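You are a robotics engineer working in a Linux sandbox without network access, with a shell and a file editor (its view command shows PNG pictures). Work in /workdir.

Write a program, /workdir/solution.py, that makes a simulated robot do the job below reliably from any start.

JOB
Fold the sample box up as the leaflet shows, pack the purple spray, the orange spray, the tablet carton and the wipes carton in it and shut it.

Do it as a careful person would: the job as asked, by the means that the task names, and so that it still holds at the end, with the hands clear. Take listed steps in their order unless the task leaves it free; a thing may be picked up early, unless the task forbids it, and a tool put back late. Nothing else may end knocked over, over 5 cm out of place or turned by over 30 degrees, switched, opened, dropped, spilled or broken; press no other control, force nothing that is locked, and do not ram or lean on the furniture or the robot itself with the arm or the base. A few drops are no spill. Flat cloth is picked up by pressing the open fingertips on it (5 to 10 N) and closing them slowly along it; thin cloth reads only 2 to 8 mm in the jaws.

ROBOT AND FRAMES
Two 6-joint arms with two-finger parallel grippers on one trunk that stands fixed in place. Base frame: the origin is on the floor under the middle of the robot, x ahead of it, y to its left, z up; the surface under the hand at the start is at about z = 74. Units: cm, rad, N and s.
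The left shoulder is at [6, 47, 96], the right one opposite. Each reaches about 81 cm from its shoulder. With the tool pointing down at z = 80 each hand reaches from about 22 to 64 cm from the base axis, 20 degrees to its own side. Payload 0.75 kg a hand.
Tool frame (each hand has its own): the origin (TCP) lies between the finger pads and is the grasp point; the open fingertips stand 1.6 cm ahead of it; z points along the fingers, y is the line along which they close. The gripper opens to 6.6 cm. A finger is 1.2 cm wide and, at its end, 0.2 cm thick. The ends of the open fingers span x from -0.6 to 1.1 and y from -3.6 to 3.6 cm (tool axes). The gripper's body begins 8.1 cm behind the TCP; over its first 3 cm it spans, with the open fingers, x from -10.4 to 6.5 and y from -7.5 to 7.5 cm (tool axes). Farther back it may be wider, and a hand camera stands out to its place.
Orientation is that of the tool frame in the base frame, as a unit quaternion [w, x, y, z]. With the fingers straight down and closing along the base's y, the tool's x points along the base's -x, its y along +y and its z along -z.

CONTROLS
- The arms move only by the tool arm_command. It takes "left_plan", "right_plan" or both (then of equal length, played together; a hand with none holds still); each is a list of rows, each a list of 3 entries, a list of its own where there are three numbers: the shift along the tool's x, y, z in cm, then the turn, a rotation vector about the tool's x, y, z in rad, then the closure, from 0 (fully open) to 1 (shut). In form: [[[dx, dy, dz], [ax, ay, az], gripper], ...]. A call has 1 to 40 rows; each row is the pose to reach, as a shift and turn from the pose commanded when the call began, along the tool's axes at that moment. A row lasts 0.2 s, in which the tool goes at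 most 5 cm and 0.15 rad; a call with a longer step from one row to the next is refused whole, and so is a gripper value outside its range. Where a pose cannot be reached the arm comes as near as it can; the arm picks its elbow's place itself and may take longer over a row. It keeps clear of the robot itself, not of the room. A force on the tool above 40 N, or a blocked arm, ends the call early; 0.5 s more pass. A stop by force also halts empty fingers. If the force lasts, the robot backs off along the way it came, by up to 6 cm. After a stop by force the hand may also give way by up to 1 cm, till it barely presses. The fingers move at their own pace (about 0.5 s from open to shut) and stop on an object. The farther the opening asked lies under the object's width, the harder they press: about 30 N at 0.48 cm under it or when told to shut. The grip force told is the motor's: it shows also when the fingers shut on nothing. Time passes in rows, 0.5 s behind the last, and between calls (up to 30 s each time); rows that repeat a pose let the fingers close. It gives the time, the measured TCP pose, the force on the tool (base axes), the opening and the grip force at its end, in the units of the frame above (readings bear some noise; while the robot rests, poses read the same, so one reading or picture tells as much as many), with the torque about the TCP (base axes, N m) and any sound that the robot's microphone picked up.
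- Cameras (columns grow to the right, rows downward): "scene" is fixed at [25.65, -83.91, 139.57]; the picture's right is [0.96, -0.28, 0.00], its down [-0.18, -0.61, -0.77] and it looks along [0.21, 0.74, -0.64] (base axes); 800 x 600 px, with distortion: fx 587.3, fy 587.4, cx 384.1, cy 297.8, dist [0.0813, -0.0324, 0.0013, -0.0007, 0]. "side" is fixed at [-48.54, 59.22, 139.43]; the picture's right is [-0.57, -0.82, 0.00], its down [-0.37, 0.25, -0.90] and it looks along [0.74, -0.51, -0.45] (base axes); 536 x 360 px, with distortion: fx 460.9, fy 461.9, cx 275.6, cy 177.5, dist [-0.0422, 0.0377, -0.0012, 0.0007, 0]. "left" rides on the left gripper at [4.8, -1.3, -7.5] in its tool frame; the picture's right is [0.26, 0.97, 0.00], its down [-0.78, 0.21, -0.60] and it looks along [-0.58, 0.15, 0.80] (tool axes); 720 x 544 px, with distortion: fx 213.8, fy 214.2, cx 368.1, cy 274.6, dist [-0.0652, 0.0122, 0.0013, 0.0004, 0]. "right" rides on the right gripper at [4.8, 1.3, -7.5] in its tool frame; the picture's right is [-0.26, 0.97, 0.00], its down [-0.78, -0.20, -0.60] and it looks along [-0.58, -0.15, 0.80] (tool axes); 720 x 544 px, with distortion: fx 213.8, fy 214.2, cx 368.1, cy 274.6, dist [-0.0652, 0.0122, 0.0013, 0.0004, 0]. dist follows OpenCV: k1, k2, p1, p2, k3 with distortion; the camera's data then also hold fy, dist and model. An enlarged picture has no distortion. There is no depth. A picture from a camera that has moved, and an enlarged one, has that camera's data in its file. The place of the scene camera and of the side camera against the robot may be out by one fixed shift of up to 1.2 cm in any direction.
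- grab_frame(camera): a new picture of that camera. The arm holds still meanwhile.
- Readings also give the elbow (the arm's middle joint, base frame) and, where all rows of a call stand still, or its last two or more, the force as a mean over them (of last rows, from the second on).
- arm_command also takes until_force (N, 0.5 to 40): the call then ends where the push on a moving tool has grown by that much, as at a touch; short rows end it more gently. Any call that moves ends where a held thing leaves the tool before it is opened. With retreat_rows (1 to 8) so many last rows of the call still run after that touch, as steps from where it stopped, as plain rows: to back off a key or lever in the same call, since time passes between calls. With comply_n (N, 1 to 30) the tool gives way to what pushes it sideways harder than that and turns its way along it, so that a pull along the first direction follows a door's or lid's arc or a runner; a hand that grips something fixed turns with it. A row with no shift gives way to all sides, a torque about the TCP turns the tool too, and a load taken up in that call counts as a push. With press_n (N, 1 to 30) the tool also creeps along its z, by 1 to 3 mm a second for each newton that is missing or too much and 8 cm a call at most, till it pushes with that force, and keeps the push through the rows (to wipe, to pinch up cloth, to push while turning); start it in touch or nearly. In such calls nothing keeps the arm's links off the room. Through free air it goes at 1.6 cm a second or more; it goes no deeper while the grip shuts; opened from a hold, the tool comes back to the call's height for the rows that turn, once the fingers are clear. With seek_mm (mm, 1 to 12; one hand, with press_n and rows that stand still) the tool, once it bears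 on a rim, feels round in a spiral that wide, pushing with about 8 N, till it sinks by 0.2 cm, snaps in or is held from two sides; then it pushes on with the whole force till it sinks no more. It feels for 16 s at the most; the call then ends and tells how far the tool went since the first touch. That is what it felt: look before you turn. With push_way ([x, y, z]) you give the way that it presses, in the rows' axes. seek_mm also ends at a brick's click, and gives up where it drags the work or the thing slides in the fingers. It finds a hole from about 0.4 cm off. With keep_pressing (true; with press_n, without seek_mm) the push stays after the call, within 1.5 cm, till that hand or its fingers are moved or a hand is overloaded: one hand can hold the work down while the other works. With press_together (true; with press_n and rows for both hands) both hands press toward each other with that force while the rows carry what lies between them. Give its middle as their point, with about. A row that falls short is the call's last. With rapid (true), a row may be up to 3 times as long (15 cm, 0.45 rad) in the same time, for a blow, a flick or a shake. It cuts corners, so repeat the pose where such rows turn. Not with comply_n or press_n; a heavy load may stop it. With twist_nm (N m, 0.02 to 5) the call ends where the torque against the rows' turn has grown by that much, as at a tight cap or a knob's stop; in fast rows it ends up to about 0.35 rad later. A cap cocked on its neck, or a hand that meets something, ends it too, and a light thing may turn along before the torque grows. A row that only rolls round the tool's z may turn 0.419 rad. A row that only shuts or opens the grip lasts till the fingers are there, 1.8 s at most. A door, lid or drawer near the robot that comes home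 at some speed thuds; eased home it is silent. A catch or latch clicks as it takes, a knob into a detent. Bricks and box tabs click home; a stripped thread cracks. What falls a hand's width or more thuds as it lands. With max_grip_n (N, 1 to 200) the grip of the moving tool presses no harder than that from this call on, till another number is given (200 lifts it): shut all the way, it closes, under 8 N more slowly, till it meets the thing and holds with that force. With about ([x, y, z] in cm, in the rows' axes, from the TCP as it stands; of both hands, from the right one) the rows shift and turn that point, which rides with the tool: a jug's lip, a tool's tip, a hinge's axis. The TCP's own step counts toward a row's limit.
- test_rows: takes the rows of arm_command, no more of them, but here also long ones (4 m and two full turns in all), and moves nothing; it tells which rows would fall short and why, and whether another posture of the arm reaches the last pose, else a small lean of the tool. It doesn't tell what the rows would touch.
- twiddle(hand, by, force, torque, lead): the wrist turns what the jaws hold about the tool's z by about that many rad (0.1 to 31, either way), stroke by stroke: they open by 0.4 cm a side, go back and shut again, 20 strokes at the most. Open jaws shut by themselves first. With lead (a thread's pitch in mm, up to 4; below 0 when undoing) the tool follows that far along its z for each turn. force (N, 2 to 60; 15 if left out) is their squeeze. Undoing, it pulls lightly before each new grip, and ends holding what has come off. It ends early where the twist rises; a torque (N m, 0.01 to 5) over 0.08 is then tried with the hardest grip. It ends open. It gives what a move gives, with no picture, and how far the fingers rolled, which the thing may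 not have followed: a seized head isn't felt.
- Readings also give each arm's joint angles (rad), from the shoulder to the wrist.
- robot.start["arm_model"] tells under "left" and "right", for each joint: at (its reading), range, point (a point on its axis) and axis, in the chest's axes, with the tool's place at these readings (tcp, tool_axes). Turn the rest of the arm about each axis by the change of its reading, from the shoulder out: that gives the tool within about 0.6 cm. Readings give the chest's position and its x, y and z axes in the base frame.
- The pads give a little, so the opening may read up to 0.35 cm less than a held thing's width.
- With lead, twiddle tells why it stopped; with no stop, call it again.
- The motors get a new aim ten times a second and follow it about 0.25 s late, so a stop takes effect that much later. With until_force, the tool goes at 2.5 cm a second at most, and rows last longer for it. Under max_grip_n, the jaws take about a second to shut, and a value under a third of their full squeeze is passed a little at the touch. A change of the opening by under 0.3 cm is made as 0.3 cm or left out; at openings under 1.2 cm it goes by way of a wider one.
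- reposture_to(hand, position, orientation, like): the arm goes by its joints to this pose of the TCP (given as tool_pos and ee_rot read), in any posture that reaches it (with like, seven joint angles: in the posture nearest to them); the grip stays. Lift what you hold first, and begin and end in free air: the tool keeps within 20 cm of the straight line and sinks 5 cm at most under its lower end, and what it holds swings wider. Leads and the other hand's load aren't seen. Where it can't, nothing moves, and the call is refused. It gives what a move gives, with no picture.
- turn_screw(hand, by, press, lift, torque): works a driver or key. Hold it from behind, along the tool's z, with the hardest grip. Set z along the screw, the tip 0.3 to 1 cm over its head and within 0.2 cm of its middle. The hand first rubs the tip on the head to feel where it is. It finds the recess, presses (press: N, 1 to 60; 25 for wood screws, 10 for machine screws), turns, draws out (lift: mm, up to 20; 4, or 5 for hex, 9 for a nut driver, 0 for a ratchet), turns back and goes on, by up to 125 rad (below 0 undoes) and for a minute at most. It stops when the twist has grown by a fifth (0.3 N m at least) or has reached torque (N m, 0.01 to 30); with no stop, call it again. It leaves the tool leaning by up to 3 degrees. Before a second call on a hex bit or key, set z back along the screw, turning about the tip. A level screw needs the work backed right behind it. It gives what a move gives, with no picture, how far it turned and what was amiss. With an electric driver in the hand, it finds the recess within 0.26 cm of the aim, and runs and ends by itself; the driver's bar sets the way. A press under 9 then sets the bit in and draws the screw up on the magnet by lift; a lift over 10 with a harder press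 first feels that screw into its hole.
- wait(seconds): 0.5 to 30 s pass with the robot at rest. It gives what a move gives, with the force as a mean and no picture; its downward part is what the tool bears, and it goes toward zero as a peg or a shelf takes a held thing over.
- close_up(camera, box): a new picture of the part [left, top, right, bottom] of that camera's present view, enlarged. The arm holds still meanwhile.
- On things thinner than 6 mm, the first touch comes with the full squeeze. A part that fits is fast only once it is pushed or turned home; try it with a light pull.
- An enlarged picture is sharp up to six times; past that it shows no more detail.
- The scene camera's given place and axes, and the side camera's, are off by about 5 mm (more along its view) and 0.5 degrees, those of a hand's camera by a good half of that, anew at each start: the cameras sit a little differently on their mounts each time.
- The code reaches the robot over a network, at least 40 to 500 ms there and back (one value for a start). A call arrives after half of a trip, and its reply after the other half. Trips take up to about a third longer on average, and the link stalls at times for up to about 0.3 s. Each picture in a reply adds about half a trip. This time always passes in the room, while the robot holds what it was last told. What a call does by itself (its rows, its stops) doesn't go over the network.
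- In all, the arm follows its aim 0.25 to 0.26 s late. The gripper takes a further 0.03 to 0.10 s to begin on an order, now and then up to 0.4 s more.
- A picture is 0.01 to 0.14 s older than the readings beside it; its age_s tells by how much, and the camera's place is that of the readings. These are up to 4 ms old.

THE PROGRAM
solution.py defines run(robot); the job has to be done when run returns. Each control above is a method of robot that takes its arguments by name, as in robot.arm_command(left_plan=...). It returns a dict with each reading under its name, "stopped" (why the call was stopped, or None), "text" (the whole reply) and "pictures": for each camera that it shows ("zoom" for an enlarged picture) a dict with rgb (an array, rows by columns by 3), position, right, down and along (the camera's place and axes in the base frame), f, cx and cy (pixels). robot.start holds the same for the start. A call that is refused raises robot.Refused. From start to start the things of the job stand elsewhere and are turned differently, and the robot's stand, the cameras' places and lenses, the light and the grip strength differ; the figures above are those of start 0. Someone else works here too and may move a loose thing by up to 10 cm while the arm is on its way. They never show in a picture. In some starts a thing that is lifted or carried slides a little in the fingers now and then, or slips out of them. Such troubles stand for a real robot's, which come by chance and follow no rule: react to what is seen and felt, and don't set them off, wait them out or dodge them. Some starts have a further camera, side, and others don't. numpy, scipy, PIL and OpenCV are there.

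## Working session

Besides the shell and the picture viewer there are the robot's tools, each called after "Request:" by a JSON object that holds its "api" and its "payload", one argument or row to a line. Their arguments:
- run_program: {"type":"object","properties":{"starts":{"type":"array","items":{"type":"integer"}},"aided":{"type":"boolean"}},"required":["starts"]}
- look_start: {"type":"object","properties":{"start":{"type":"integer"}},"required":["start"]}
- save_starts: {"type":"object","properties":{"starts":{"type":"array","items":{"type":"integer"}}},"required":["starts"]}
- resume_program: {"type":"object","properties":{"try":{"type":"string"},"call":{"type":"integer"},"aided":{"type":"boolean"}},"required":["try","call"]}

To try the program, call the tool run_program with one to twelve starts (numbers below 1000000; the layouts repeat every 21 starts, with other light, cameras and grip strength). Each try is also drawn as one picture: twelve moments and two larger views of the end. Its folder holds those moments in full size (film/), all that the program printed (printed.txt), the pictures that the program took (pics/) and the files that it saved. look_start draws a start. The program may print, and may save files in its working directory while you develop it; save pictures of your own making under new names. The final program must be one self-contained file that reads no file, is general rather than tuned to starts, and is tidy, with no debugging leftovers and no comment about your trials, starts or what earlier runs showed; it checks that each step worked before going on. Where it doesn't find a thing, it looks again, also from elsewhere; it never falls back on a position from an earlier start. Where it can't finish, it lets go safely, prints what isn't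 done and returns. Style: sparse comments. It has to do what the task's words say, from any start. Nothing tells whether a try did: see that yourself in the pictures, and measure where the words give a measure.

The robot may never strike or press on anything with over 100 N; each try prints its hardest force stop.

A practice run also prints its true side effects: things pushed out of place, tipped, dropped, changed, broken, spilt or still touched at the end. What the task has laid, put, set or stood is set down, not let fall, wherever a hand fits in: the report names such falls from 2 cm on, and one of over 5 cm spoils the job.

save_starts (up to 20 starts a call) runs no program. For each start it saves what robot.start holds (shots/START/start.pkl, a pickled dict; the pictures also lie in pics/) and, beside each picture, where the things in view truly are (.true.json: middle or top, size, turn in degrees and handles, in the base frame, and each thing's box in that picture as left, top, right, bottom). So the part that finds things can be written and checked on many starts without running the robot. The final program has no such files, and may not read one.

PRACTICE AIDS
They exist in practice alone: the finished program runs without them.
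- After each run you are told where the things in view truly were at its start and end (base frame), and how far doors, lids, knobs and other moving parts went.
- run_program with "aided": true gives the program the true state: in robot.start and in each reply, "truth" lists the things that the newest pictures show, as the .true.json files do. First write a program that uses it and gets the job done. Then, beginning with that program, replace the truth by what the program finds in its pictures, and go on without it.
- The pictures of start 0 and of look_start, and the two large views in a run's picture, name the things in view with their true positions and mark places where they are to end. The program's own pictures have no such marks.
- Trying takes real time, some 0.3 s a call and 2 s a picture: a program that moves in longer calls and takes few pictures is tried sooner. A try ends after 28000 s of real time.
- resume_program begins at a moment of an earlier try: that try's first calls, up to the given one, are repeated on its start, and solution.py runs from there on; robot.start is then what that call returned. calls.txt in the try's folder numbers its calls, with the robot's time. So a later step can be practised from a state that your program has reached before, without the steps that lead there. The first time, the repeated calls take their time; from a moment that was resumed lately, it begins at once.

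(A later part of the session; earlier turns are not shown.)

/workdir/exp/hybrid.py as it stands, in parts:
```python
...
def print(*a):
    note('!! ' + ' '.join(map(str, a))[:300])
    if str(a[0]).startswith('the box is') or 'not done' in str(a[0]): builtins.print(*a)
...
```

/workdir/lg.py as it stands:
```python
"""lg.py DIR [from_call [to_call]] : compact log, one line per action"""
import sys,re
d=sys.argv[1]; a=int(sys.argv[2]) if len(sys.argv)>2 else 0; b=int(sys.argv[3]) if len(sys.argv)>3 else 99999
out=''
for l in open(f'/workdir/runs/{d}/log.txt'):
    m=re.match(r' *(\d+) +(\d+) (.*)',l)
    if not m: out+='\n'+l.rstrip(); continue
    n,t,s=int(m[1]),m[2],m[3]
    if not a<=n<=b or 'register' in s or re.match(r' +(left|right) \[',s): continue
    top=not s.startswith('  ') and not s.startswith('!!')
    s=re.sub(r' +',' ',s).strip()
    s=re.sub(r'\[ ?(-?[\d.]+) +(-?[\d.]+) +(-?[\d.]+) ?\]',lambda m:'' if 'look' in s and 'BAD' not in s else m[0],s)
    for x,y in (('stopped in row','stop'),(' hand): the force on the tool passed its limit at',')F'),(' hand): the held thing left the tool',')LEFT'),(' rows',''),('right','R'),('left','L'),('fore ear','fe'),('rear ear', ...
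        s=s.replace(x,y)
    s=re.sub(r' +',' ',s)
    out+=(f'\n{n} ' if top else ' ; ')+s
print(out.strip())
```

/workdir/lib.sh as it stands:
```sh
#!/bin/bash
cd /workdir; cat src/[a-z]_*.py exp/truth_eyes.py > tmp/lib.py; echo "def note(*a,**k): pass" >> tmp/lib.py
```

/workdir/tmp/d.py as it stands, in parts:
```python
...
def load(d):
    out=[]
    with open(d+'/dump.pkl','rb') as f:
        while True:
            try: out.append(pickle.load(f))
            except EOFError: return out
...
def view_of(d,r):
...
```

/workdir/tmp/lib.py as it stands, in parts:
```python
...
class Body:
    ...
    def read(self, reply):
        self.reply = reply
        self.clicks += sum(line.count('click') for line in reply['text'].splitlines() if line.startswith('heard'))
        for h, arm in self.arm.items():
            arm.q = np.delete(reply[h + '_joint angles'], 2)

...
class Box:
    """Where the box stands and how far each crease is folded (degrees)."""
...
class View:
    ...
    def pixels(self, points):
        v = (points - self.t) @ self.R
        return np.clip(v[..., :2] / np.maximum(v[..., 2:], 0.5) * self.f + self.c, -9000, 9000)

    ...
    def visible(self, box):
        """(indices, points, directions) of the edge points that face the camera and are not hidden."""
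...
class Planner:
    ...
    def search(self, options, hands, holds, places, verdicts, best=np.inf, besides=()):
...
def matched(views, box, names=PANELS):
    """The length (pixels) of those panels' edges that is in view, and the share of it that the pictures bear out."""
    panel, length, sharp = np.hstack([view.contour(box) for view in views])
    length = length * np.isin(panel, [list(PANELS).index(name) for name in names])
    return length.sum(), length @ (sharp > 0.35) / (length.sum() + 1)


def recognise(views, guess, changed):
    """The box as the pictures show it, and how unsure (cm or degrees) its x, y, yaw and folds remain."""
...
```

View /workdir/runs/097_start21/film.png

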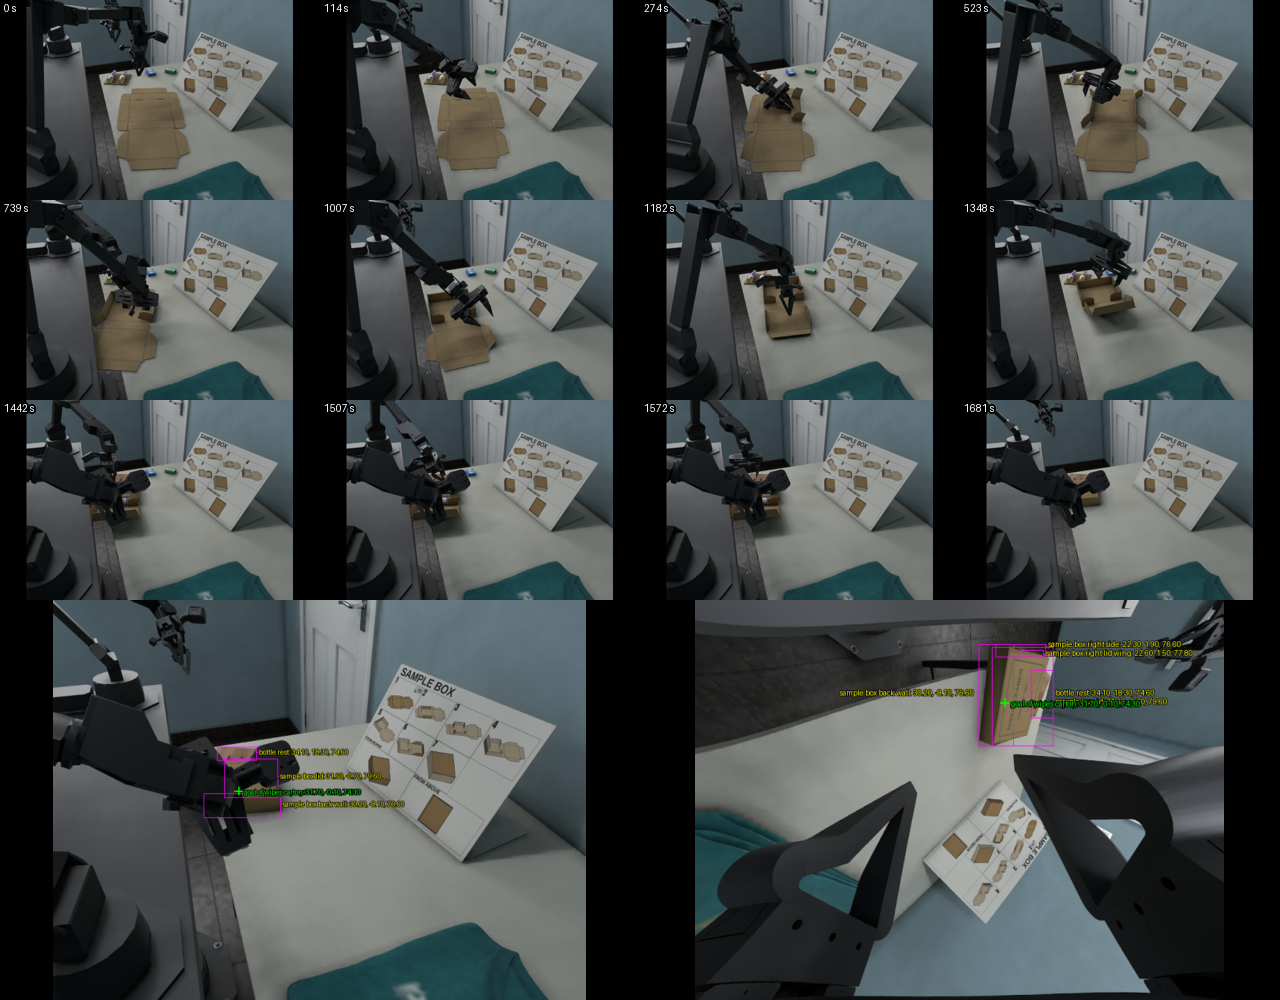

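```bash
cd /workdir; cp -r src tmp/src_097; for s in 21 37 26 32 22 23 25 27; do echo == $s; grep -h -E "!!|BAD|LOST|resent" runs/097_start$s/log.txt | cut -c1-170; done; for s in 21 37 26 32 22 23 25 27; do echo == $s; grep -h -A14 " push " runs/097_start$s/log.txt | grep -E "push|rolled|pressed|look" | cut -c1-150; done
```

```text
== 21
 397  443    resent 22
 447  491    resent 17
1330 1454 !! the tablet carton is not between the fingers
1451 1563    look 2 BAD [-0.14  0.89  0.88] {'rim': -6, 'inner': 6, 'side-': 4, 'fore ear+': -12} | (31.8,0.0,-11) 
1474 1575 !! no hand can take the purple spray
1510 1598    look 2 BAD [0.12 0.95 0.53] {'inner': 10, 'fore ear+': -12} | (31.8,0.1,-11) 
1585 1679 !! the box is folded, packed and shut
== 37
1416 1618 !! the box is folded, packed and shut
== 26
 602  676 !! stopped in row 3 (right hand): the force on the tool passed its limit at 40 N, of 7
 650  731 !! stopped in row 2 (right hand): the force on the tool passed its limit at 40 N, of 7
 675  762    resent 23
1730 1934 !! the box is folded, packed and shut
== 32
 460  669 !! stopped in row 25 (right hand): the force on the tool passed its limit at 40 N, of 25
 488  716 !! stopped in row 23 (right hand): the force on the tool passed its limit at 40 N, of 23
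1264 1904 !! stopped in row 1 (left hand): the held thing left the tool, of 4
1271 1911 !! the orange spray has slipped out of the fingers
1292 1945 !! stopped in row 3 (left hand): the held thing left the tool, of 3
1299 1951 !! the orange spray has slipped out of the fingers
1480 2204 !! the box is folded, packed and shut
== 22
 245  335    resent 18
 393  525 !! stopped in row 19 (right hand): the force on the tool passed its limit at 40 N, of 21
 468  617 !! stopped in row 9 (right hand): the force on the tool passed its limit at 40 N, of 12
1532 2074 !! the box is folded, packed and shut
== 23
1315 1644 !! no hand can take the orange spray
1511 1886 !! the box is folded, packed and shut
== 25
 292  305 !! stopped in row 22 (right hand): the force on the tool passed its limit at 40 N, of 22
 456  462 !! stopped in row 20 (right hand): the force on the tool passed its limit at 40 N, of 25
 459  463 !! stopped in row 2 (right hand): the force on the tool passed its limit at 40 N, of 28
 998 1060 !! stopped in row 14 (right hand): the force on the tool passed its limit at 40 N, of 25
1098 1168    resent 25
1442 1546    resent 4
1463 1575 !! the box is folded, packed and shut
== 27
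 274  319 !! the right arm cannot reach [ 44. -10.  76.]
 473  550    resent 22
 498  572 !! the left arm cannot reach [31. -8. 76.]
 588  682 !! stopped in row 25 (right hand): the force on the tool passed its limit at 40 N, of 25
 613  714 !! stopped in row 23 (right hand): the force on the tool passed its limit at 40 N, of 24
1538 1891 !! no hand can take the tablet carton
1746 2138 !! the box is folded, packed and shut
== 21
1544 1625 push -12 -45 0 -46 | (31.8,0.1,-11) back=26 lid=-1 flap=59 rear ear+=89 rear ear-=89 wing+=92 wing-=87
1566 1653   rolled | (31.7,0.1,-11) back=88 lid=87 flap=92
1570 1656   pressed | (31.7,0.1,-11) back=87 lid=88 flap=90 wing+=92 wing-=88
1585 1679    look 4 [-0.01 -0.25  0.66] {'front': 11, 'rim': -13, 'inner': 11, 'flap': -4, 'side-': 6, 'fore ear+': -14, 'fore ear-': -5, 'wing-': -12
== 37
1375 1561 push 0 -45 0 -46 | (38.6,3.8,-1) back=26 lid=-1 flap=59 rear ear+=94 rear ear-=91 wing+=86 wing-=89
1397 1591   rolled | (38.6,4.0,0) back=89 lid=87 flap=92
1401 1594   pressed | (38.6,4.0,0) back=88 lid=93 flap=86 wing+=87 wing-=89
1416 1618    look 4 [ 0.08 -0.09 -0.57] {'rim': -10, 'inner': 7, 'fore ear+': -5, 'rear ear-': 4} | (38.6,4.0,0) lid=93
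== 26
1691 1878 push 0 -45 12 -46 | (35.0,4.3,25) back=25 lid=-1 flap=61 rear ear+=91 rear ear-=88 wing+=88 wing-=90
1713 1907   rolled | (35.1,4.3,25) back=89 lid=87 flap=92
1717 1909   pressed | (35.1,4.3,25) back=87 lid=94 flap=86 wing+=88 wing-=90
1730 1934    look 2 [-0.01  0.04 -0.55] {'rim': -6, 'inner': 4, 'fore ear+': -5} | (35.1,4.3,25) lid=94
== 32
1440 2135 push -12 -45 0 -46 | (29.9,-1.4,-6) back=26 lid=-1 flap=61 rear ear+=88 rear ear-=93 wing+=90 wing-=89
1462 2172   rolled | (30.0,-1.5,-6) back=89 lid=87 flap=92
1466 2176   pressed | (30.0,-1.5,-6) back=89 lid=92 flap=88 wing+=90 wing-=90
1480 2204    look 3 [ 0.21 -0.08  0.51] {'front': 8, 'rim': -9, 'inner': 5, 'fore ear+': -6} | (30.0,-1.5,-6) lid=93
== 22
1493 2009 push 0 -45 12 -46 | (30.1,0.9,12) back=26 lid=-1 flap=63 rear ear+=91 rear ear-=89 wing+=90 wing-=85
1515 2043   rolled | (30.0,0.9,12) back=87 lid=89 flap=90
1519 2047   pressed | (30.0,0.9,12) back=88 lid=94 flap=86 wing+=90 wing-=88
1532 2074    look 2 [0.16 0.14 0.36] {'rim': -10, 'inner': 11, 'fore ear+': -4} | (30.0,0.9,12) lid=94
== 23
1472 1825 push 0 -55 0 -46 | (38.6,4.4,-1) back=26 lid=-1 flap=60 rear ear+=91 rear ear-=88 wing+=93 wing-=90
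1494 1858   rolled | (38.6,4.4,-1) back=90 lid=86 flap=93
1498 1861   pressed | (38.6,4.4,-1) back=88 lid=93 flap=86 wing+=93 wing-=90
1511 1886    look 2 [-0.01 -0.12  0.57] {'rim': -9, 'inner': 5, 'side-': 6, 'fore ear-': -5} | (38.7,4.3,-1) lid=93
== 25
1420 1518 push -12 -45 0 -46 | (35.2,1.0,-13) back=24 lid=-1 flap=58 rear ear+=92 rear ear-=88 wing+=87 wing-=86
1446 1549   rolled | (35.3,1.0,-13) back=88 lid=89 flap=90
1450 1552   pressed | (35.3,1.0,-13) back=88 lid=93 flap=86 wing+=88 wing-=88
1463 1575    look 2 [ 0.1  -0.22 -0.73] {'front': 6, 'rim': -10, 'inner': 8, 'back': -5, 'side-': 5, 'fore ear-': -6, 'wing+': -6, 'wing-': -10} | (35
== 27
1706 2078 push 0 -45 0 -46 | (37.1,3.9,0) back=26 lid=-1 flap=58 rear ear+=90 rear ear-=88 wing+=91 wing-=90
1728 2110   rolled | (37.2,4.0,0) back=90 lid=86 flap=94
1732 2113   pressed | (37.2,4.0,0) back=87 lid=94 flap=86 wing+=91 wing-=90
1746 2138    look 3 [ 0.05 -0.2  -0.07] {'front': 8, 'rim': -4, 'lid': -7, 'side-': 5, 'fore ear-': -6} | (37.2,4.0,0) lid=94
```

```bash
cd /workdir; python3 lg.py 097_start21 1290 1545 | cut -c1-190; echo; python3 lg.py 097_start32 1225 1345 | cut -c1-190
```

```text
; between True err 0.2,-0.1,0 true 37.3,16.8,76.1,65 tilt 90 ; mL0.31 ; gripped 2.96 11.5N err 0.5,-0.2,1 true 37.0,17.1,76.2,65 tilt 90 ; lk2 {'i': 5,'fe+': -7} (31.6,-0.5,-11)
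1306 put [-0.08 -1.65 0.3 ] 0 cost 8.2 op 2.96 err 0.5,0.0,1 true 30.9,-2.3,82.8,-12 tilt 90 ; down -0.03 op 2.96 err 0.4,-0.1,1 true 31.0,-2.2,75.8,-12 tilt 90 ; check orange spray True [-0
1327 pick L tablet carton (Grip(spin0,lean-34,along-1.2,width4.0),0) err -0.0,0.6,1 true 66.1,16.2,75.1,137 tilt 0 ; between True err 0.3,0.9,-2 true 59.8,9.9,75.1,137 tilt 0 ; !! the tablet
1352 pick L tablet carton (Grip(spin0,lean24,along1.2,width4.0),0) err 0.2,0.3,-0 true 59.8,9.9,75.1,137 tilt 0 ; between True err 0.2,0.2,1 true 59.8,9.9,75.1,137 tilt 0 ; mL-0.40 ; gripped
1375 put [4.94 2.75 0.3 ] 180 cost 2.2 op 3.92 err 0.1,-0.0,-1 true 37.0,1.3,82.0,170 tilt 1 ; down -0.20 op 3.94 err 0.1,-0.2,-1 true 37.0,1.5,75.4,170 tilt 0 ; check tablet carton True [5.
1398 pick L wipes carton (Grip(spin0,lean12,along0,width4.5),0) err 0.2,0.1,-1 true 54.1,18.5,75.0,91 tilt 0 ; between True err 0.2,0.0,-2 true 54.1,18.5,75.0,91 tilt 0 ; mL-0.39 ; gripped 4
1417 put [-3.74 2.82 0.3 ] 90 cost 0.0 op 4.4 err -0.0,-0.6,-1 true 28.7,4.1,81.6,80 tilt 0 ; down 0.12 op 4.43 err -0.2,-1.0,-1 true 28.9,4.5,75.3,80 tilt 0 ; check wipes carton False [-3.5
1435 pick L wipes carton (Grip(spin0,lean0,along0,width4.5),0) err 0.3,0.0,1 true 28.8,4.5,75.3,80 tilt 0 ; between True err 0.2,0.0,1 true 28.8,4.5,75.3,80 tilt 0 ; mL0.02 ; gripped 4.4 7.7
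1454 put [-3.51 2.44 0.3 ] 90 cost 0.0 op 4.4 err 0.2,-0.5,1 true 28.6,4.6,81.8,79 tilt 1 ; down 0.02 op 4.45 err 0.1,-0.8,1 true 28.7,4.9,75.3,79 tilt 0 ; check wipes carton True [-3.62 3.2
1494 pick L wipes carton (Grip(spin0,lean0,along0,width4.5),0) err 0.2,0.1,0 true 28.7,4.9,75.3,79 tilt 0 ; between True err 0.1,0.1,1 true 28.7,4.9,75.3,79 tilt 0 ; mL-0.00 ; gripped 4.4 7.
1513 put [-3.2 2.55 0.3 ] 89 cost 0.0 op 4.4 err 0.5,-0.7,-1 true 28.9,5.0,82.0,79 tilt 1 ; down -0.11 op 4.4 err 0.5,-0.7,-1 true 28.9,5.0,75.3,79 tilt 0 ; check wipes carton True [-3.63 3.
1544 push -12 -45 0 -46 (31.8,0.1,-11) back26 lid-1 flap59 re+89 re-89 w+92 w-87

; lk2 {'rim': -6,'i': 5,'flap': -4,'fe+': -10} (29.8,-1.2,-7)
1232 put [ 1.61 -5.74 0.3 ] -0 cost 0.4 op 2.97 err 0.9,-0.3,0 true 30.2,-6.9,82.7,-7 tilt 90 ; down 0.12 op 2.97 err 1.0,-0.1,0 true 30.1,-7.1,75.8,-7 tilt 90 ; check purple spray True [ 1.
1253 pick L orange spray (Grip(spin180,lean-12,along0,width3.1),0) err 0.4,-0.1,1 true 35.7,13.6,76.1,3 tilt 90 ; between True err 0.1,-0.3,0 true 35.7,13.6,76.1,3 tilt 90 ; mL0.22 ; gripped
1283 pick L orange spray (Grip(spin0,lean12,along0,width3.1),0) err 0.6,-0.0,1 true 35.4,13.1,76.1,3 tilt 90 ; between True err 0.8,-0.0,1 true 35.4,13.1,76.1,3 tilt 90 ; mL0.13 ; gripped 2.
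1309 pick L orange spray (Grip(spin0,lean0,along0,width3.1),0) err 0.7,0.1,2 true 35.4,13.0,76.1,3 tilt 90 ; between True err 0.9,-0.1,0 true 35.4,13.0,76.1,3 tilt 90 ; mL0.23 ; gripped 3.0 
1331 put [ 1.47 -1.8 0.3 ] 180 cost 8.4 op 3.0 err -0.1,-0.5,2 true 31.5,-2.8,82.9,171 tilt 91 ; down -0.04 op 3.0 err -0.0,-0.6,3 true 31.4,-2.7,75.8,170 tilt 90 ; check orange spray True [
```

```bash
cd /workdir; cat src/d_view.py; ls tmp/*.py
```

```text
# ---------------------------------------------------------------- fitting shapes to pictures

BROWN, DARK, COARSE = 0.12, 0.42, 4
OFFSETS = np.arange(-12, 12.1, 0.75)
Edges = namedtuple('Edges', 'panel point way beside face crease')


def box_edges():
    """Points on both faces along the blank's cut edges and creases."""
    found = []
    for index, (name, panel) in enumerate(PANELS.items()):
        children = [child for child in PANELS.values() if child.parent == name]
        for a, b in zip(panel.outline, np.roll(panel.outline, -1, 0)):
            middle, count = (a + b) / 2, int(np.linalg.norm(b - a) / 0.55)
            if count < 3 or any(abs((middle - child.hinge) @ child.out) < 0.01 for child in children):
                continue
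            crease = abs((middle - panel.hinge) @ panel.out) < 0.01
            found += [(index, point + UP * face * CARD / 2, unit(b - a), np.cross(unit(b - a), UP), face, crease)
                      for point in np.linspace(a, b, count + 1)[1:-1] for face in (-1, 1)]
    return Edges(*map(np.array, zip(*found)))


def carries(crease, name):
    return name is not None and (name == crease or carries(crease, PANELS[name].parent))


EDGES = box_edges()
PARENTS = np.array([list(PANELS).index(panel.parent or 'floor') for panel in PANELS.values()])
CARRIED = np.array([[carries(crease, name) for crease in CREASES] for name in PANELS])
OUTLINES = {name: np.vstack([np.linspace(a, b, int(np.linalg.norm(b - a) / 4) + 1, endpoint=False)
                             for a, b in zip(panel.outline, np.roll(panel.outline, -1, 0))])
            for name, panel in PANELS.items()}
BORDERS = {name: ConvexHull(panel.outline[:, :2]).equations for name, panel in PANELS.items()}


def white_of(picture):
    rgb = picture['rgb'][::4, ::4].reshape(-1, 3).astype('f4')
    return np.median(rgb[rgb.sum(1) > np.percentile(rgb.sum(1), 85)], axis=0)


def camera_axes(picture):
    u, _, v = np.linalg.svd(np.column_stack([picture[axis] for axis in ('right', 'down', 'along')]))
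    return u @ v


class View:
    """A picture without its distortion and colour cast, and the place that it was taken from."""

    def __init__(self, picture, white, R, t, robot_parts=()):
        self.R, self.t, self.slack, self.shades = R, t, (0.15, 0.003), None
        self.f, self.c = np.array([picture['f'], picture.get('fy', picture['f'])]), np.array([picture['cx'], picture['cy']])
        K = np.array([[self.f[0], 0, self.c[0]], [0, self.f[1], self.c[1]], [0, 0, 1]])
        rgb = cv2.undistort(np.ascontiguousarray(picture['rgb']), K, np.array(picture.get('dist', [0.0] * 5)))
        rgb = cv2.GaussianBlur(rgb.astype('f4'), (0, 0), 0.7) / white
        self.rgb = rgb / max(np.percentile(rgb[::8, ::8].mean(2), 93), 0.5)
        light, brown = self.rgb.mean(2), self.rgb[..., 0] - self.rgb[..., 2]
        robot, grey = np.zeros(light.shape, 'u1'), np.ptp(self.rgb, axis=2) < BROWN
        for part in robot_parts:
            if ((part - t) @ R[:, 2]).max() > 3:
                cv2.fillConvexPoly(robot, cv2.convexHull(self.pixels(part).astype('i4')), 1)
        robot = cv2.morphologyEx(cv2.dilate(robot, np.ones((13, 13))) & (light < 0.62) & grey, cv2.MORPH_OPEN, np.ones((4, 4)))
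        self.free = cv2.erode(1 - robot.astype('f4'), np.ones((9, 9)), borderValue=0)
        self.lit = self.free * ((light > DARK) | (brown > BROWN))
        self.near_card = self.free * cv2.dilate((brown > BROWN).astype('f4'), np.ones((7, 7)))
        self.features = np.dstack([np.log(light + 0.1), 1.5 * brown])
        self.card = self.shrunk(np.clip((brown - BROWN) / 0.06, -1, 1) * self.lit)

    @staticmethod
    def shrunk(image):
        return cv2.resize(image.astype('f4'), None, fx=1 / COARSE, fy=1 / COARSE, interpolation=cv2.INTER_AREA)

    def pixels(self, points):
        v = (points - self.t) @ self.R
        return np.clip(v[..., :2] / np.maximum(v[..., 2:], 0.5) * self.f + self.c, -9000, 9000)

    @staticmethod
    def sample(image, pixels):
        return cv2.remap(image, np.atleast_3d(pixels).astype('f4'), None, cv2.INTER_LINEAR)

    def silhouette(self, polygons):
        mask = np.zeros(self.card.shape, 'u1')
        corners = (((self.pixels(np.vstack(polygons)) + 0.5) / COARSE - 0.5) * 16).astype('i4')
        for polygon in np.split(corners, np.cumsum([len(polygon) for polygon in polygons])[:-1]):
            cv2.fillPoly(mask, [polygon], 1, shift=4)
        return mask > 0

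    def cover(self, box):
        """How many more pixels of card than of other things lie within the box's silhouette."""
        return self.card[self.silhouette([box.world(box.at(name, OUTLINES[name])) for name in PANELS])].sum() * COARSE ** 2

    def visible(self, box):
        """(indices, points, directions) of the edge points that face the camera and are not hidden."""
        turns, shifts = map(np.array, zip(*(box.frames[name] for name in PANELS)))
        angles, eye = np.array([0] + [box.angles[name] for name in CREASES])[EDGES.panel], box.local(self.t)
        mitre = EDGES.crease * np.tan(np.radians(np.minimum(angles, 110)) / 2) * np.where(EDGES.face > 0, -CARD / 2, CARD / 4)
        R = turns[EDGES.panel]
        points = np.einsum('nij,nj->ni', R, EDGES.point + EDGES.beside * mitre[:, None]) + shifts[EDGES.panel]
        rays = eye - points
        rays, far = rays / np.linalg.norm(rays, axis=1)[:, None], np.linalg.norm(rays, axis=1)
        first = (R[:, :, 2] * rays).sum(1) * EDGES.face
        second = np.where(EDGES.crease, (turns[PARENTS[EDGES.panel], :, 2] * rays).sum(1) * EDGES.face,
                          np.einsum('nij,nj,ni->n', R, EDGES.beside, rays))
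        facing = np.where(EDGES.crease & (EDGES.face > 0), np.minimum(first, second), np.maximum(first, second))
        seen = (facing > 0.05) & ~(EDGES.crease & (angles < 20)) & ((box.world(points) - self.t) @ self.R[:, 2] > 4)
        seen &= self.sample(self.free, self.pixels(box.world(points))[None])[0] > 0.5
        which = np.flatnonzero(seen)
        for index, name in enumerate(PANELS):
            start, way = (points[which] - shifts[index]) @ turns[index], rays[which] @ turns[index]
            length = (CARD / 2 - start[:, 2]) / (way[:, 2] + 1e-9)
            outside = ((start + way * length[:, None])[:, :2] @ BORDERS[name][:, :2].T + BORDERS[name][:, 2]).max(1)
            which = which[(outside > 0.1) | (length < 0.1) | (length > far[which]) | (EDGES.panel[which] == index)]
        return which, box.world(points[which]), np.einsum('nij,nj->ni', R[which], EDGES.way[which]) @ box.R.T

    def profiles(self, points, ways, offsets=OFFSETS):
        """How sharply the picture changes across each edge, and how many pixels the edge moves when its point does."""
        line = np.cross(points - self.t, ways) @ self.R
        line /= np.linalg.norm(line[:, :2], axis=1)[:, None] + 1e-9
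        across, pixels = line[:, None, :2], self.pixels(points)[:, None] + offsets[:, None] * line[:, None, :2]
        along = across[..., ::-1] * [1.2, -1.2]
        change = sum(self.sample(self.features, pixels + along * k + across * d) * d for k in (-1, 1) for d in (-0.9, 0.9))
        change = (change ** 2).sum(2)
        return (change / (change + 0.12 ** 2) * self.sample(self.near_card, pixels),
                line @ self.R.T * (self.f[0] / ((points - self.t) @ self.R[:, 2]))[:, None])

    def contour(self, box):
        """(panel, length in pixels, how sharp it is in the picture) for each piece of edge that is lit and in view."""
        which, points, ways = self.visible(box)
        if not len(which):
            return np.zeros((3, 0), int)
        lit = self.sample(cv2.blur(self.lit, (7, 7)), self.pixels(points)[None])[0] > 0.1
        length = np.linalg.norm(self.pixels(points + ways * 0.55) - self.pixels(points), axis=1)
        return EDGES.panel[which], np.minimum(length, 8) * lit, self.profiles(points, ways, np.array([-1.0, 0, 1]))[0].mean(1)

    def agreement(self, box):
        _, length, sharp = self.contour(box)
        return length @ (sharp - 0.35) + self.cover(box) / 8

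    def move(self, shift, spin):
        self.t, self.R = self.t + shift, turn(spin) @ self.R


def climb(score, start, steps, halvings=4):
    """The values near start with the highest score."""
    values, best = np.array(start, float), score(start)
    for size in 0.5 ** np.arange(halvings + 1):
        better = True
        while better:
            better = False
            for step in np.vstack([steps, np.negative(steps)]) * size:
                while (value := score(values + step)) > best:
                    values, best, better = values + step, value, True
    return values, best


def priors(views, spread):
    return 1 / np.concatenate([spread] + [np.repeat(view.slack, 3) for view in views]) ** 2


def adjust(views, box, spread, widths=((5, 3.5), (2.5, 1.8), (1.3, 1.0))):
    """Bring the box's edges onto those in the pictures, each camera giving way by its slack (cm, rad).

    spread tells how unsure x, y, yaw and the folds are. Returns the box and what the pictures tell (an inverse covariance).
    """
    prior = priors(views, spread)
    total, size = np.zeros(len(prior)), len(spread)
    for stage in widths:
        axes, hinges = np.transpose([(box.R @ box.frames[name][0] @ np.cross(PANELS[name].out, UP),
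                                      box.world(box.at(name, PANELS[name].hinge))) for name in CREASES], (1, 0, 2))
        J, sharp, weight = np.zeros((0, len(prior))), np.zeros((0, len(OFFSETS))), np.zeros(0)
        for k, view in enumerate(views):
            which, points, ways = view.visible(box)
            if not len(which):
                continue
            profiles, pull = view.profiles(points, ways)
            rows = np.zeros((len(which), len(prior)))
            rows[:, :2], rows[:, 2] = pull[:, :2], np.radians(np.cross(points - box.origin, pull)[:, 2])
            rows[:, 3:size] = np.radians((np.cross(points[:, None] - hinges, pull[:, None]) * axes).sum(2)) * CARRIED[EDGES.panel[which]]
            rows[:, size + 6 * k:size + 6 * k + 6] = -np.hstack([pull, np.cross(points - view.t, pull)])
            J, sharp = np.vstack([J, rows]), np.vstack([sharp, profiles ** 2])
            weight = np.append(weight, 0.15 / (0.5 ** 2 + 0.06 ** 2 * (pull ** 2).sum(1)))
        step = np.zeros(len(prior))
        for width in np.repeat(stage, 5):
            near = sharp * np.exp(-0.5 * ((OFFSETS - (J @ step)[:, None]) / width) ** 2)
            mass = near.sum(1) + 1e-9
            trust = weight * mass / (mass + 0.8)
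            known = J.T @ (J * trust[:, None])
            step = np.linalg.solve(known + np.diag(prior), J.T @ (trust * (near @ OFFSETS) / mass) - prior * total)
        total += step
        box = box.stepped(step[:size])
        for view, change in zip(views, step[size:].reshape(-1, 6)):
            view.move(change[:3], change[3:])
    return box, known


tmp/cal.py
tmp/col.py
tmp/d.py
tmp/dbg1.py
tmp/dbg2.py
tmp/dbg3.py
tmp/dbg4.py
tmp/feas.py
tmp/fit1.py
tmp/fit2.py
tmp/fit3.py
tmp/fit4.py
tmp/fit5.py
tmp/fl.py
tmp/flatfit.py
tmp/fs.py
tmp/g0.py
tmp/g1.py
tmp/g2.py
tmp/geo.py
tmp/handview.py
tmp/id1.py
tmp/id2.py
tmp/id3.py
tmp/id4.py
tmp/id5.py
tmp/id6.py
tmp/id7.py
tmp/id8.py
tmp/lay.py
tmp/lay2.py
tmp/lib.py
tmp/m.py
tmp/map.py
tmp/mont.py
tmp/rect.py
tmp/res_tail.py
tmp/rollchk.py
tmp/smoke.py
tmp/sp.py
tmp/spall.py
tmp/strokes.py
tmp/sw.py
tmp/t1.py
tmp/t2.py
tmp/t3.py
tmp/t4.py
tmp/t5.py
tmp/tops.py
tmp/tops2.py
tmp/v1.py
tmp/v2.py
tmp/v3.py
tmp/why.py
```

```bash
cd /workdir; awk '$1>=1395 && $1<=1545' runs/097_start21/log.txt | cut -c1-210; sed -n 1,12p runs/097_start21/log.txt | grep -E "survey|left|right" | cut -c1-200; grep -E "surveyed|^.{10}   (left|right) \[" runs/097_start21/log.txt | cut -c1-200; cat tmp/v3.py | head -50
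```

```text
1398 1522 pick left wipes carton (Grip(spin=0, lean=12, along=0, width=4.5), 0) | err 0.2,0.1,-1 true 54.1,18.5,75.0,91 tilt 0
1401 1525   between True | err 0.2,0.0,-2 true 54.1,18.5,75.0,91 tilt 0
1403 1526    miss left -0.39
1405 1530   gripped 4.4 8.1N | err -0.1,0.2,0 true 54.4,18.4,75.1,90 tilt 0
1414 1537    look 2 [-0.14 -0.2   0.65] {'rim': -5, 'inner': 6, 'fore ear+': -12} | (31.8,0.1,-11) 
1417 1539 put [-3.74  2.82  0.3 ] 90 cost 0.0 op 4.4 | err -0.0,-0.6,-1 true 28.7,4.1,81.6,80 tilt 0
1421 1542   down 0.12 op 4.43 | err -0.2,-1.0,-1 true 28.9,4.5,75.3,80 tilt 0
1426 1545   check wipes carton False [-3.57  3.84  0.3 ] 90 | err 0.2,0.0,-0 true 28.8,4.5,75.3,80 tilt 0
1435 1550 pick left wipes carton (Grip(spin=0, lean=0, along=0, width=4.5), 0) | err 0.3,0.0,1 true 28.8,4.5,75.3,80 tilt 0
1438 1552   between True | err 0.2,0.0,1 true 28.8,4.5,75.3,80 tilt 0
1440 1554    miss left 0.02
1442 1558   gripped 4.4 7.7N | err 0.3,0.1,1 true 28.8,4.4,75.4,80 tilt 0
1451 1563    look 2 BAD [-0.14  0.89  0.88] {'rim': -6, 'inner': 6, 'side-': 4, 'fore ear+': -12} | (31.8,0.0,-11) 
1454 1565 put [-3.51  2.44  0.3 ] 90 cost 0.0 op 4.4 | err 0.2,-0.5,1 true 28.6,4.6,81.8,79 tilt 1
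1458 1568   down 0.02 op 4.45 | err 0.1,-0.8,1 true 28.7,4.9,75.3,79 tilt 0
1463 1571   check wipes carton True [-3.62  3.23  0.3 ] 90 | err 0.2,0.0,0 true 28.7,4.9,75.3,79 tilt 0
1471 1575   check purple spray False [ 0.33 -7.1   0.3 ] 179 | err 0.0,0.0,-0 true 30.9,-6.0,75.9,169 tilt 90
1474 1575 !! no hand can take the purple spray
1481 1580    look 1 [ 0.37  0.06 -0.69] {'inner': 10, 'fore ear+': -12} | (31.8,0.0,-11) 
1482 1580   check purple spray True [-0.18 -6.24  0.3 ] -179 | err 0.0,0.2,-0 true 30.9,-6.0,75.9,169 tilt 90
1483 1580   check orange spray True [-0.42 -2.32  0.3 ] 2 | err 0.4,0.1,1 true 31.1,-2.0,75.9,-11 tilt 90
1484 1580   check tablet carton True [4.54 2.72 0.3 ] -0 | err 0.3,0.1,-2 true 37.1,1.9,75.4,170 tilt 0
1485 1580   check wipes carton False [-4.5   3.86  0.3 ] 90 | err 0.0,0.1,-1 true 28.7,4.9,75.3,79 tilt 0
1494 1586 pick left wipes carton (Grip(spin=0, lean=0, along=0, width=4.5), 0) | err 0.2,0.1,0 true 28.7,4.9,75.3,79 tilt 0
1497 1588   between True | err 0.1,0.1,1 true 28.7,4.9,75.3,79 tilt 0
1499 1590    miss left -0.00
1501 1594   gripped 4.4 7.6N | err 0.3,0.1,0 true 28.6,4.9,75.4,79 tilt 0
1510 1598    look 2 BAD [0.12 0.95 0.53] {'inner': 10, 'fore ear+': -12} | (31.8,0.1,-11) 
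1513 1601 put [-3.2   2.55  0.3 ] 89 cost 0.0 op 4.4 | err 0.5,-0.7,-1 true 28.9,5.0,82.0,79 tilt 1
1517 1603   down -0.11 op 4.4 | err 0.5,-0.7,-1 true 28.9,5.0,75.3,79 tilt 0
1522 1607   check wipes carton True [-3.63  3.14  0.3 ] 89 | err 0.2,-0.0,-0 true 28.9,5.0,75.3,79 tilt 0
1531 1617    look 1 [-0.21 -0.13  0.83] {'rim': -5, 'inner': 7, 'fore ear+': -12} | (31.8,0.1,-11) 
1538 1621    look 1 [-0.18 -0.21  0.85] {'rim': -8, 'inner': 5, 'fore ear+': -12} | (31.8,0.1,-11) 
1544 1625 push -12 -45 0 -46 | (31.8,0.1,-11) back=26 lid=-1 flap=59 rear ear+=89 rear ear-=89 wing+=92 wing-=87
 110  124 surveyed (43.6,-14.3,-15)  -15.11 edge 24.5 fixed ['scene', 'side'] n [13, 13] misfit 1.00 | (43.4,-14.5,-15) 
 110  124    left [-0.24 -0.3  -0.37 -0.19  0.88  5.48  0.14 -0.11  0.13 -0.    0.7   0.01 -0.05  0.01 -0.13 -0.47  0.09 -0.06]
 110  124    right [ 0.38  0.52 -0.75 -0.7   0.02  7.51 -0.05 -0.   -0.06  0.12 -0.17  0.01 -0.22  0.07  0.19 -0.44  0.09  0.05]
exec(open('tmp/v2.py').read().split("ims=[]")[0])
import re
r=Rob(); r.start=pickle.load(open('shots/9/start.pkl','rb')); plan=Planner(Body(r)); e=Eyes(plan); Eyes.debug=lambda *a:None
P=r.start['pictures']; b=truth(9)['sample box']; plan.home=plan.box=Box(*b['centre'][:2],wrap(b['yaw']-180)); e.anchor=1e-3
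if not glob.glob('tmp/cal9.pkl'):
    for h in HANDS:
        for f in sorted(glob.glob(f'runs/007_start9/pics/*_{h}.png')):
            plan.body.reply[h+'_opening']=6.6 if '000_' in f else 0
            e.sight(h,e.view(h,load(f)))
    e.settle(); pickle.dump(e.errors,open('tmp/cal9.pkl','wb'))
e.errors=pickle.load(open('tmp/cal9.pkl','rb'))
for h in HANDS: plan.body.arm[h].calibrate(e.errors[h]); plan.body.reply[h+'_opening']=6.6
states=[plan.home]
for line in open('runs/077_start9/printed.txt'):
    m=re.search(r'\| \(([-\d.]+),([-\d.]+),([-\d]+)\) (.*)',line)
    if m and line[0]!=' ':
        ch={k.strip():float(v) for k,v in re.findall(r'([a-z +-]+)=([-\d]+)',m[4])}
        states.append(Box(*map(float,m.groups()[:3]),{**states[-1].angles,**ch}))
rng=np.random.default_rng(0); ims=[]
files=sorted(glob.glob('runs/077_start9/pics/*_left.png')+glob.glob('runs/077_start9/pics/*_right.png'),key=lambda f:int(f.split('/')[-1].split('_')[0]))[2:]
for f in files:
    h=f.split('_')[-1][:-4]; v=e.view(h,load(f))
    sc=[v.agreement(adjust([copy.copy(v)],s,np.r_[.2,.2,.6,[.01]*14],(.05,.001),((1.5,),))[0]) for s in states]; k=int(np.argmax(sc)); s=states[k]
    if k==0: continue
    ch=[n for n in CREASES if abs(s.angles[n]-states[k-1].angles[n])>3]
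    guess=Box(s.x+rng.normal()*.7,s.y+rng.normal()*.7,s.yaw+rng.normal()*3,{**s.angles,**{n:max(s.angles[n]+rng.normal()*10,0) for n in ch}})
    t0=time.time(); box,doubt=recognise([v],guess,ch); dt=time.time()-t0
    print(f.split('/')[-1],k,np.array([box.x-s.x,box.y-s.y,box.yaw-s.yaw]),doubt[:3],' '.join(f'{n}={s.angles[n]:.0f}:{box.angles[n]-s.angles[n]:.1f}({doubt[3+CREASES.index(n)]:.1f})' for n in ch),'m %d %.2f t %.1f'%(*matched([v],box),dt))
    ims.append(draw(v,box))
montage(ims[3::6][:12],'tmp/m.png',4,480)
```

```bash
cd /workdir; ./lib.sh; cat > tmp/lk.py <<'EOF'
"""lk.py RUN_startN n...: draw the n-th looks (or 'bad')"""
from tmp.d import *
def draw(v,box,col,im=None):
    im=(np.clip(v.rgb,0,1.2)/1.2*255).astype('u1').copy() if im is None else im
    w,p,_=v.visible(box)
    for u in v.pixels(p): cv2.circle(im,(int(u[0]),int(u[1])),1,col,-1)
    return im
def looks(d):
    E=load(d); S=[e for e in E if e['what']=='survey'][0]
    bias=np.array([S['home'][k]-S['truth'][k] for k in('x','y','yaw')])
    return [e for e in E if e['what']=='look'],bias
if __name__=='__main__':
    d='runs/'+sys.argv[1]; L,bias=looks(d); ims=[]
    for call in map(int,sys.argv[2:]):
        e=min(L,key=lambda e:abs(e['views'][-1]['call']-call))
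        vs=[view_of(d,r) for r in e['views']]; guess=Box(*e['guess']); true=Box(*(np.array(e['true'][:3])+bias),e['true'][3])
        for n in range(1,len(vs)+1):
            box,doubt=recognise([copy.copy(v) for v in vs[:n]],guess,e['changed'])
            print(call,n,np.array([box.x-true.x,box.y-true.y,box.yaw-true.yaw]),doubt[:3],matched(vs[:n],box),matched(vs[:n],true),'guess',np.array([guess.x-true.x,guess.y-true.y]))
        ims+=[cv2.resize(draw(v,box,(255,0,0),draw(v,true,(0,255,0))),(720,544)) for v in vs[:2]]
    ims+=[0*ims[0]]*(len(ims)%2)
    Image.fromarray(np.vstack([np.hstack(ims[i:i+2]) for i in range(0,len(ims),2)])).save('tmp/m.png')
EOF
PYTHONPATH=$PYTHONPATH:. python3 tmp/lk.py 097_start21 1451
```

```text
1451 1 [-0.44 -0.46  0.98] [1.5 1.5 4. ] (np.float64(1008.8176692298246), np.float64(0.6531655470593999)) (np.float64(954.5565074612495), np.float64(0.6023621080913991)) guess [-0.14 -0.1 ]
1451 2 [-0.14  0.89  0.88] [0.09 0.13 0.19] (np.float64(2188.093117093413), np.float64(0.44858723645016346)) (np.float64(1928.7546583295834), np.float64(0.5829551933957964)) guess [-0.14 -0.1 ]
```

View /workdir/tmp/m.png

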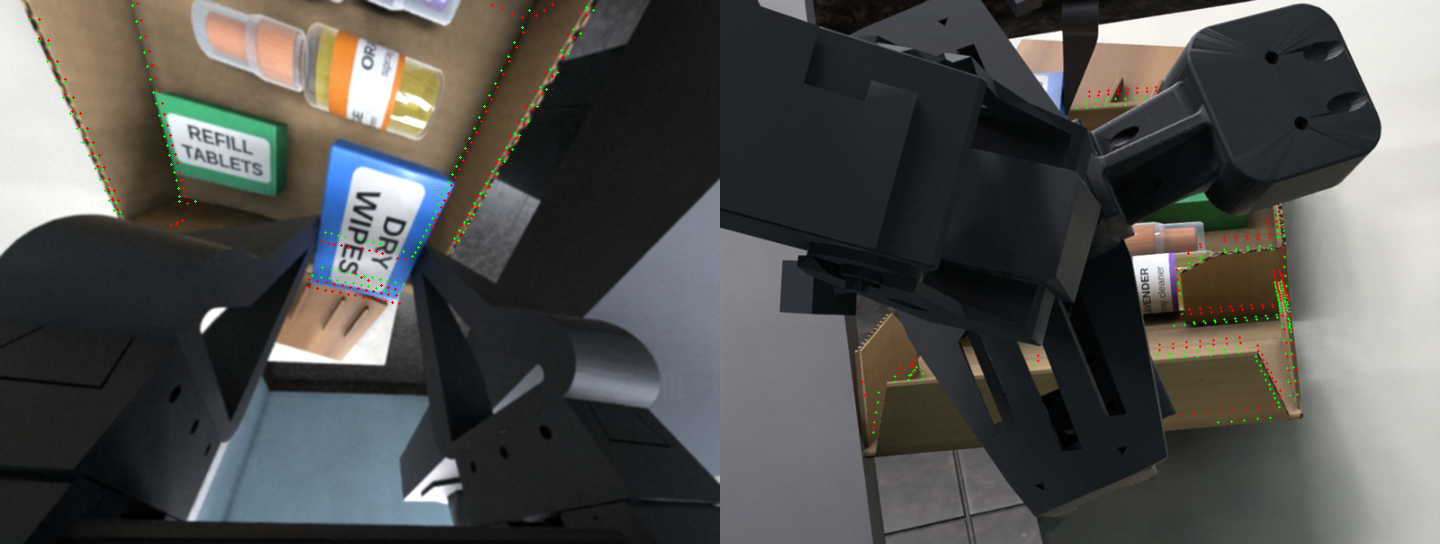

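```bash
cd /workdir; cat > tmp/putstat.py <<'EOF'
import glob,re,sys
for f in sorted(glob.glob(f'runs/{sys.argv[1]}_start*/log.txt')):
    L=open(f).read().splitlines(); out=[]
    for i,l in enumerate(L):
        if ' put ' in l[:16]:
            lk=next((re.search(r'look (\d) (?:BAD )?\[(.*?)\]',m) for m in L[i-1:i] if 'look' in m),None)
            gr=next(m for m in L[i::-1] if 'gripped' in m); pk=next(m for m in L[i::-1] if ' pick ' in m)
            dn=next((m for m in L[i:i+3] if ' down ' in m),'err ? ')
            ck=next((m for m in L[i:i+6] if 'check' in m),'')
            e=lambda m:re.search(r'err (\S+)',m)[1] if 'err' in m else ''
            out.append(f"{pk.split()[4][:3]} l{re.search(r'lean=(\S+),',pk)[1]} lk[{' '.join(lk[2].split()[:2]) if lk else ''}] g {e(gr)} d {e(dn)} {re.search(r'(True|False) \[.*?\]',ck)[0] if ck else ''}")
    print(f.split('/')[1]); print('\n'.join('   '+o for o in out))
EOF
python3 tmp/putstat.py 097 | sed 's/  */ /g; s/ 0.3 \]/]/'
```

```text
097_start21
 pur l12 lk[-0.13 -0.29] g 0.1,0.4,2 d 0.0,0.2,1 True [ 0.08 -5.63]
 ora l0 lk[0.04 -0.35] g 0.5,-0.2,1 d 0.4,-0.1,1 True [-0.11 -1.66]
 tab l24 lk[-0.1 -0.08] g 0.2,0.3,-0 d 0.1,-0.2,-1 True [5.06 3.45]
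 wip l12 lk[-0.14 -0.2] g -0.1,0.2,0 d -0.2,-1.0,-1 False [-3.57 3.84]
 wip l0 lk[-0.14 0.89] g 0.3,0.1,1 d 0.1,-0.8,1 True [-3.62 3.23]
 wip l0 lk[0.12 0.95] g 0.3,0.1,0 d 0.5,-0.7,-1 True [-3.63 3.14]
097_start22
 pur l-12 lk[] g 0.2,-0.8,0 d 0.5,-0.2,-0 True [ 1.54 -4.94]
 ora l0 lk[] g 0.4,-0.1,-2 d 0.5,-0.3,-2 True [ 0.96 -1.24]
 tab l0 lk[] g 0.5,-0.6,0 d 0.1,0.9,-1 True [3.8 2.44]
 wip l12 lk[] g 0.3,-0.5,0 d -0.0,1.0,-0 True [-3.74 2.45]
097_start23
 pur l12 lk[-0.03 -0.05] g -0.8,0.3,0 d -0.9,-0.3,-1 True [ 0.02 -5.51]
 ora l0 lk[0.13 -0.1] g -0.3,-0.1,0 d -0.6,-0.4,0 True [ 0.16 -1.47]
 tab l-34 lk[0.08 0.24] g -0.8,-0.1,-1 d -0.7,-0.2,-1 True [3.88 2.74]
 wip l-24 lk[-0.05 0.01] g -0.6,-0.0,0 d -0.5,1.3,0 True [-3.76 2.33]
097_start25
 pur l12 lk[0.21 -0.12] g -0.0,-0.0,2 d -0.2,-0.1,2 True [-0.1 -5.43]
 ora l0 lk[0.22 -0.14] g -0.2,-0.4,1 d -0.2,-0.1,1 True [ 0.23 -1.66]
 tab l0 lk[0.17 -0.12] g -0.3,0.0,1 d -0.1,0.7,0 True [-3.49 2.82]
 wip l-34 lk[0.04 -0.06] g -0.4,0.9,1 d -0.2,0.9,1 True [4.01 1.9]
097_start26
 pur l0 lk[] g 0.2,-0.1,0 d -0.5,-0.1,-1 True [ 0.22 -5.57]
 ora l0 lk[0.06 -0.06] g 0.4,-0.0,1 d 0.1,-0.2,-1 True [ 0.15 -1.47]
 tab l-34 lk[0.08 -0.16] g -0.5,-0.2,1 d 0.1,0.4,1 True [3.31 2.46]
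 wip l24 lk[0.05 -0.09] g -0.1,-0.5,0 d 0.2,-0.9,-1 False [17.33 -5.04]
 wip l-12 lk[0.16 -0.01] g -0.3,-0.2,0 d -0.0,-0.6,1 True [-3.75 3.65]
097_start27
 pur l0 lk[0.05 -0.15] g 0.4,-0.0,-0 d 0.9,0.4,-0 True [-0.41 -6.18]
 ora l0 lk[0.08 -0.08] g 0.1,0.0,-2 d -0.2,0.0,-1 True [ 0.4 -2.33]
 tab l46 lk[0.06 -0.19] g 0.2,-0.1,-0 d 0.4,0.1,-2 False [18.59 11.14]
 tab l-24 lk[0.19 -0.07] g 0.3,0.2,-2 d 0.3,-0.1,-2 True [3.66 3.01]
 wip l12 lk[0.09 -0.31] g 0.3,0.1,0 d 0.5,1.4,-0 True [-3.71 2.43]
097_start32
 pur l-12 lk[0.22 0.05] g 0.7,0.1,1 d 1.0,-0.1,0 True [ 1.16 -5.66]
 ora l0 lk[0.24 0.05] g 0.6,-0.5,2 d -0.0,-0.6,3 True [ 1.58 -1.44]
 tab l0 lk[0.28 0.02] g 0.3,-0.1,0 d 0.1,0.2,-1 True [3.89 3.05]
 wip l-12 lk[0.04 -0.14] g 0.3,-0.4,1 d 0.4,0.8,0 True [-3.58 2.97]
097_start37
 pur l12 lk[0.14 0.08] g 0.1,0.2,2 d -0.1,0.1,1 True [-0.24 -5.17]
 ora l12 lk[-0.02 0.21] g 0.0,0.8,1 d 0.5,0.4,1 True [ 0.03 -1.31]
 tab l0 lk[-0.1 -0.09] g 0.4,0.4,0 d 0.3,0.8,-0 False [-3.87 3.82]
 tab l0 lk[] g 0.4,0.4,0 d 0.1,1.8,-1 True [3.74 2.58]
 wip l-24 lk[-0.02 -0.18] g 0.0,0.2,-0 d 0.3,0.5,-0 True [-4.05 3.3]
```

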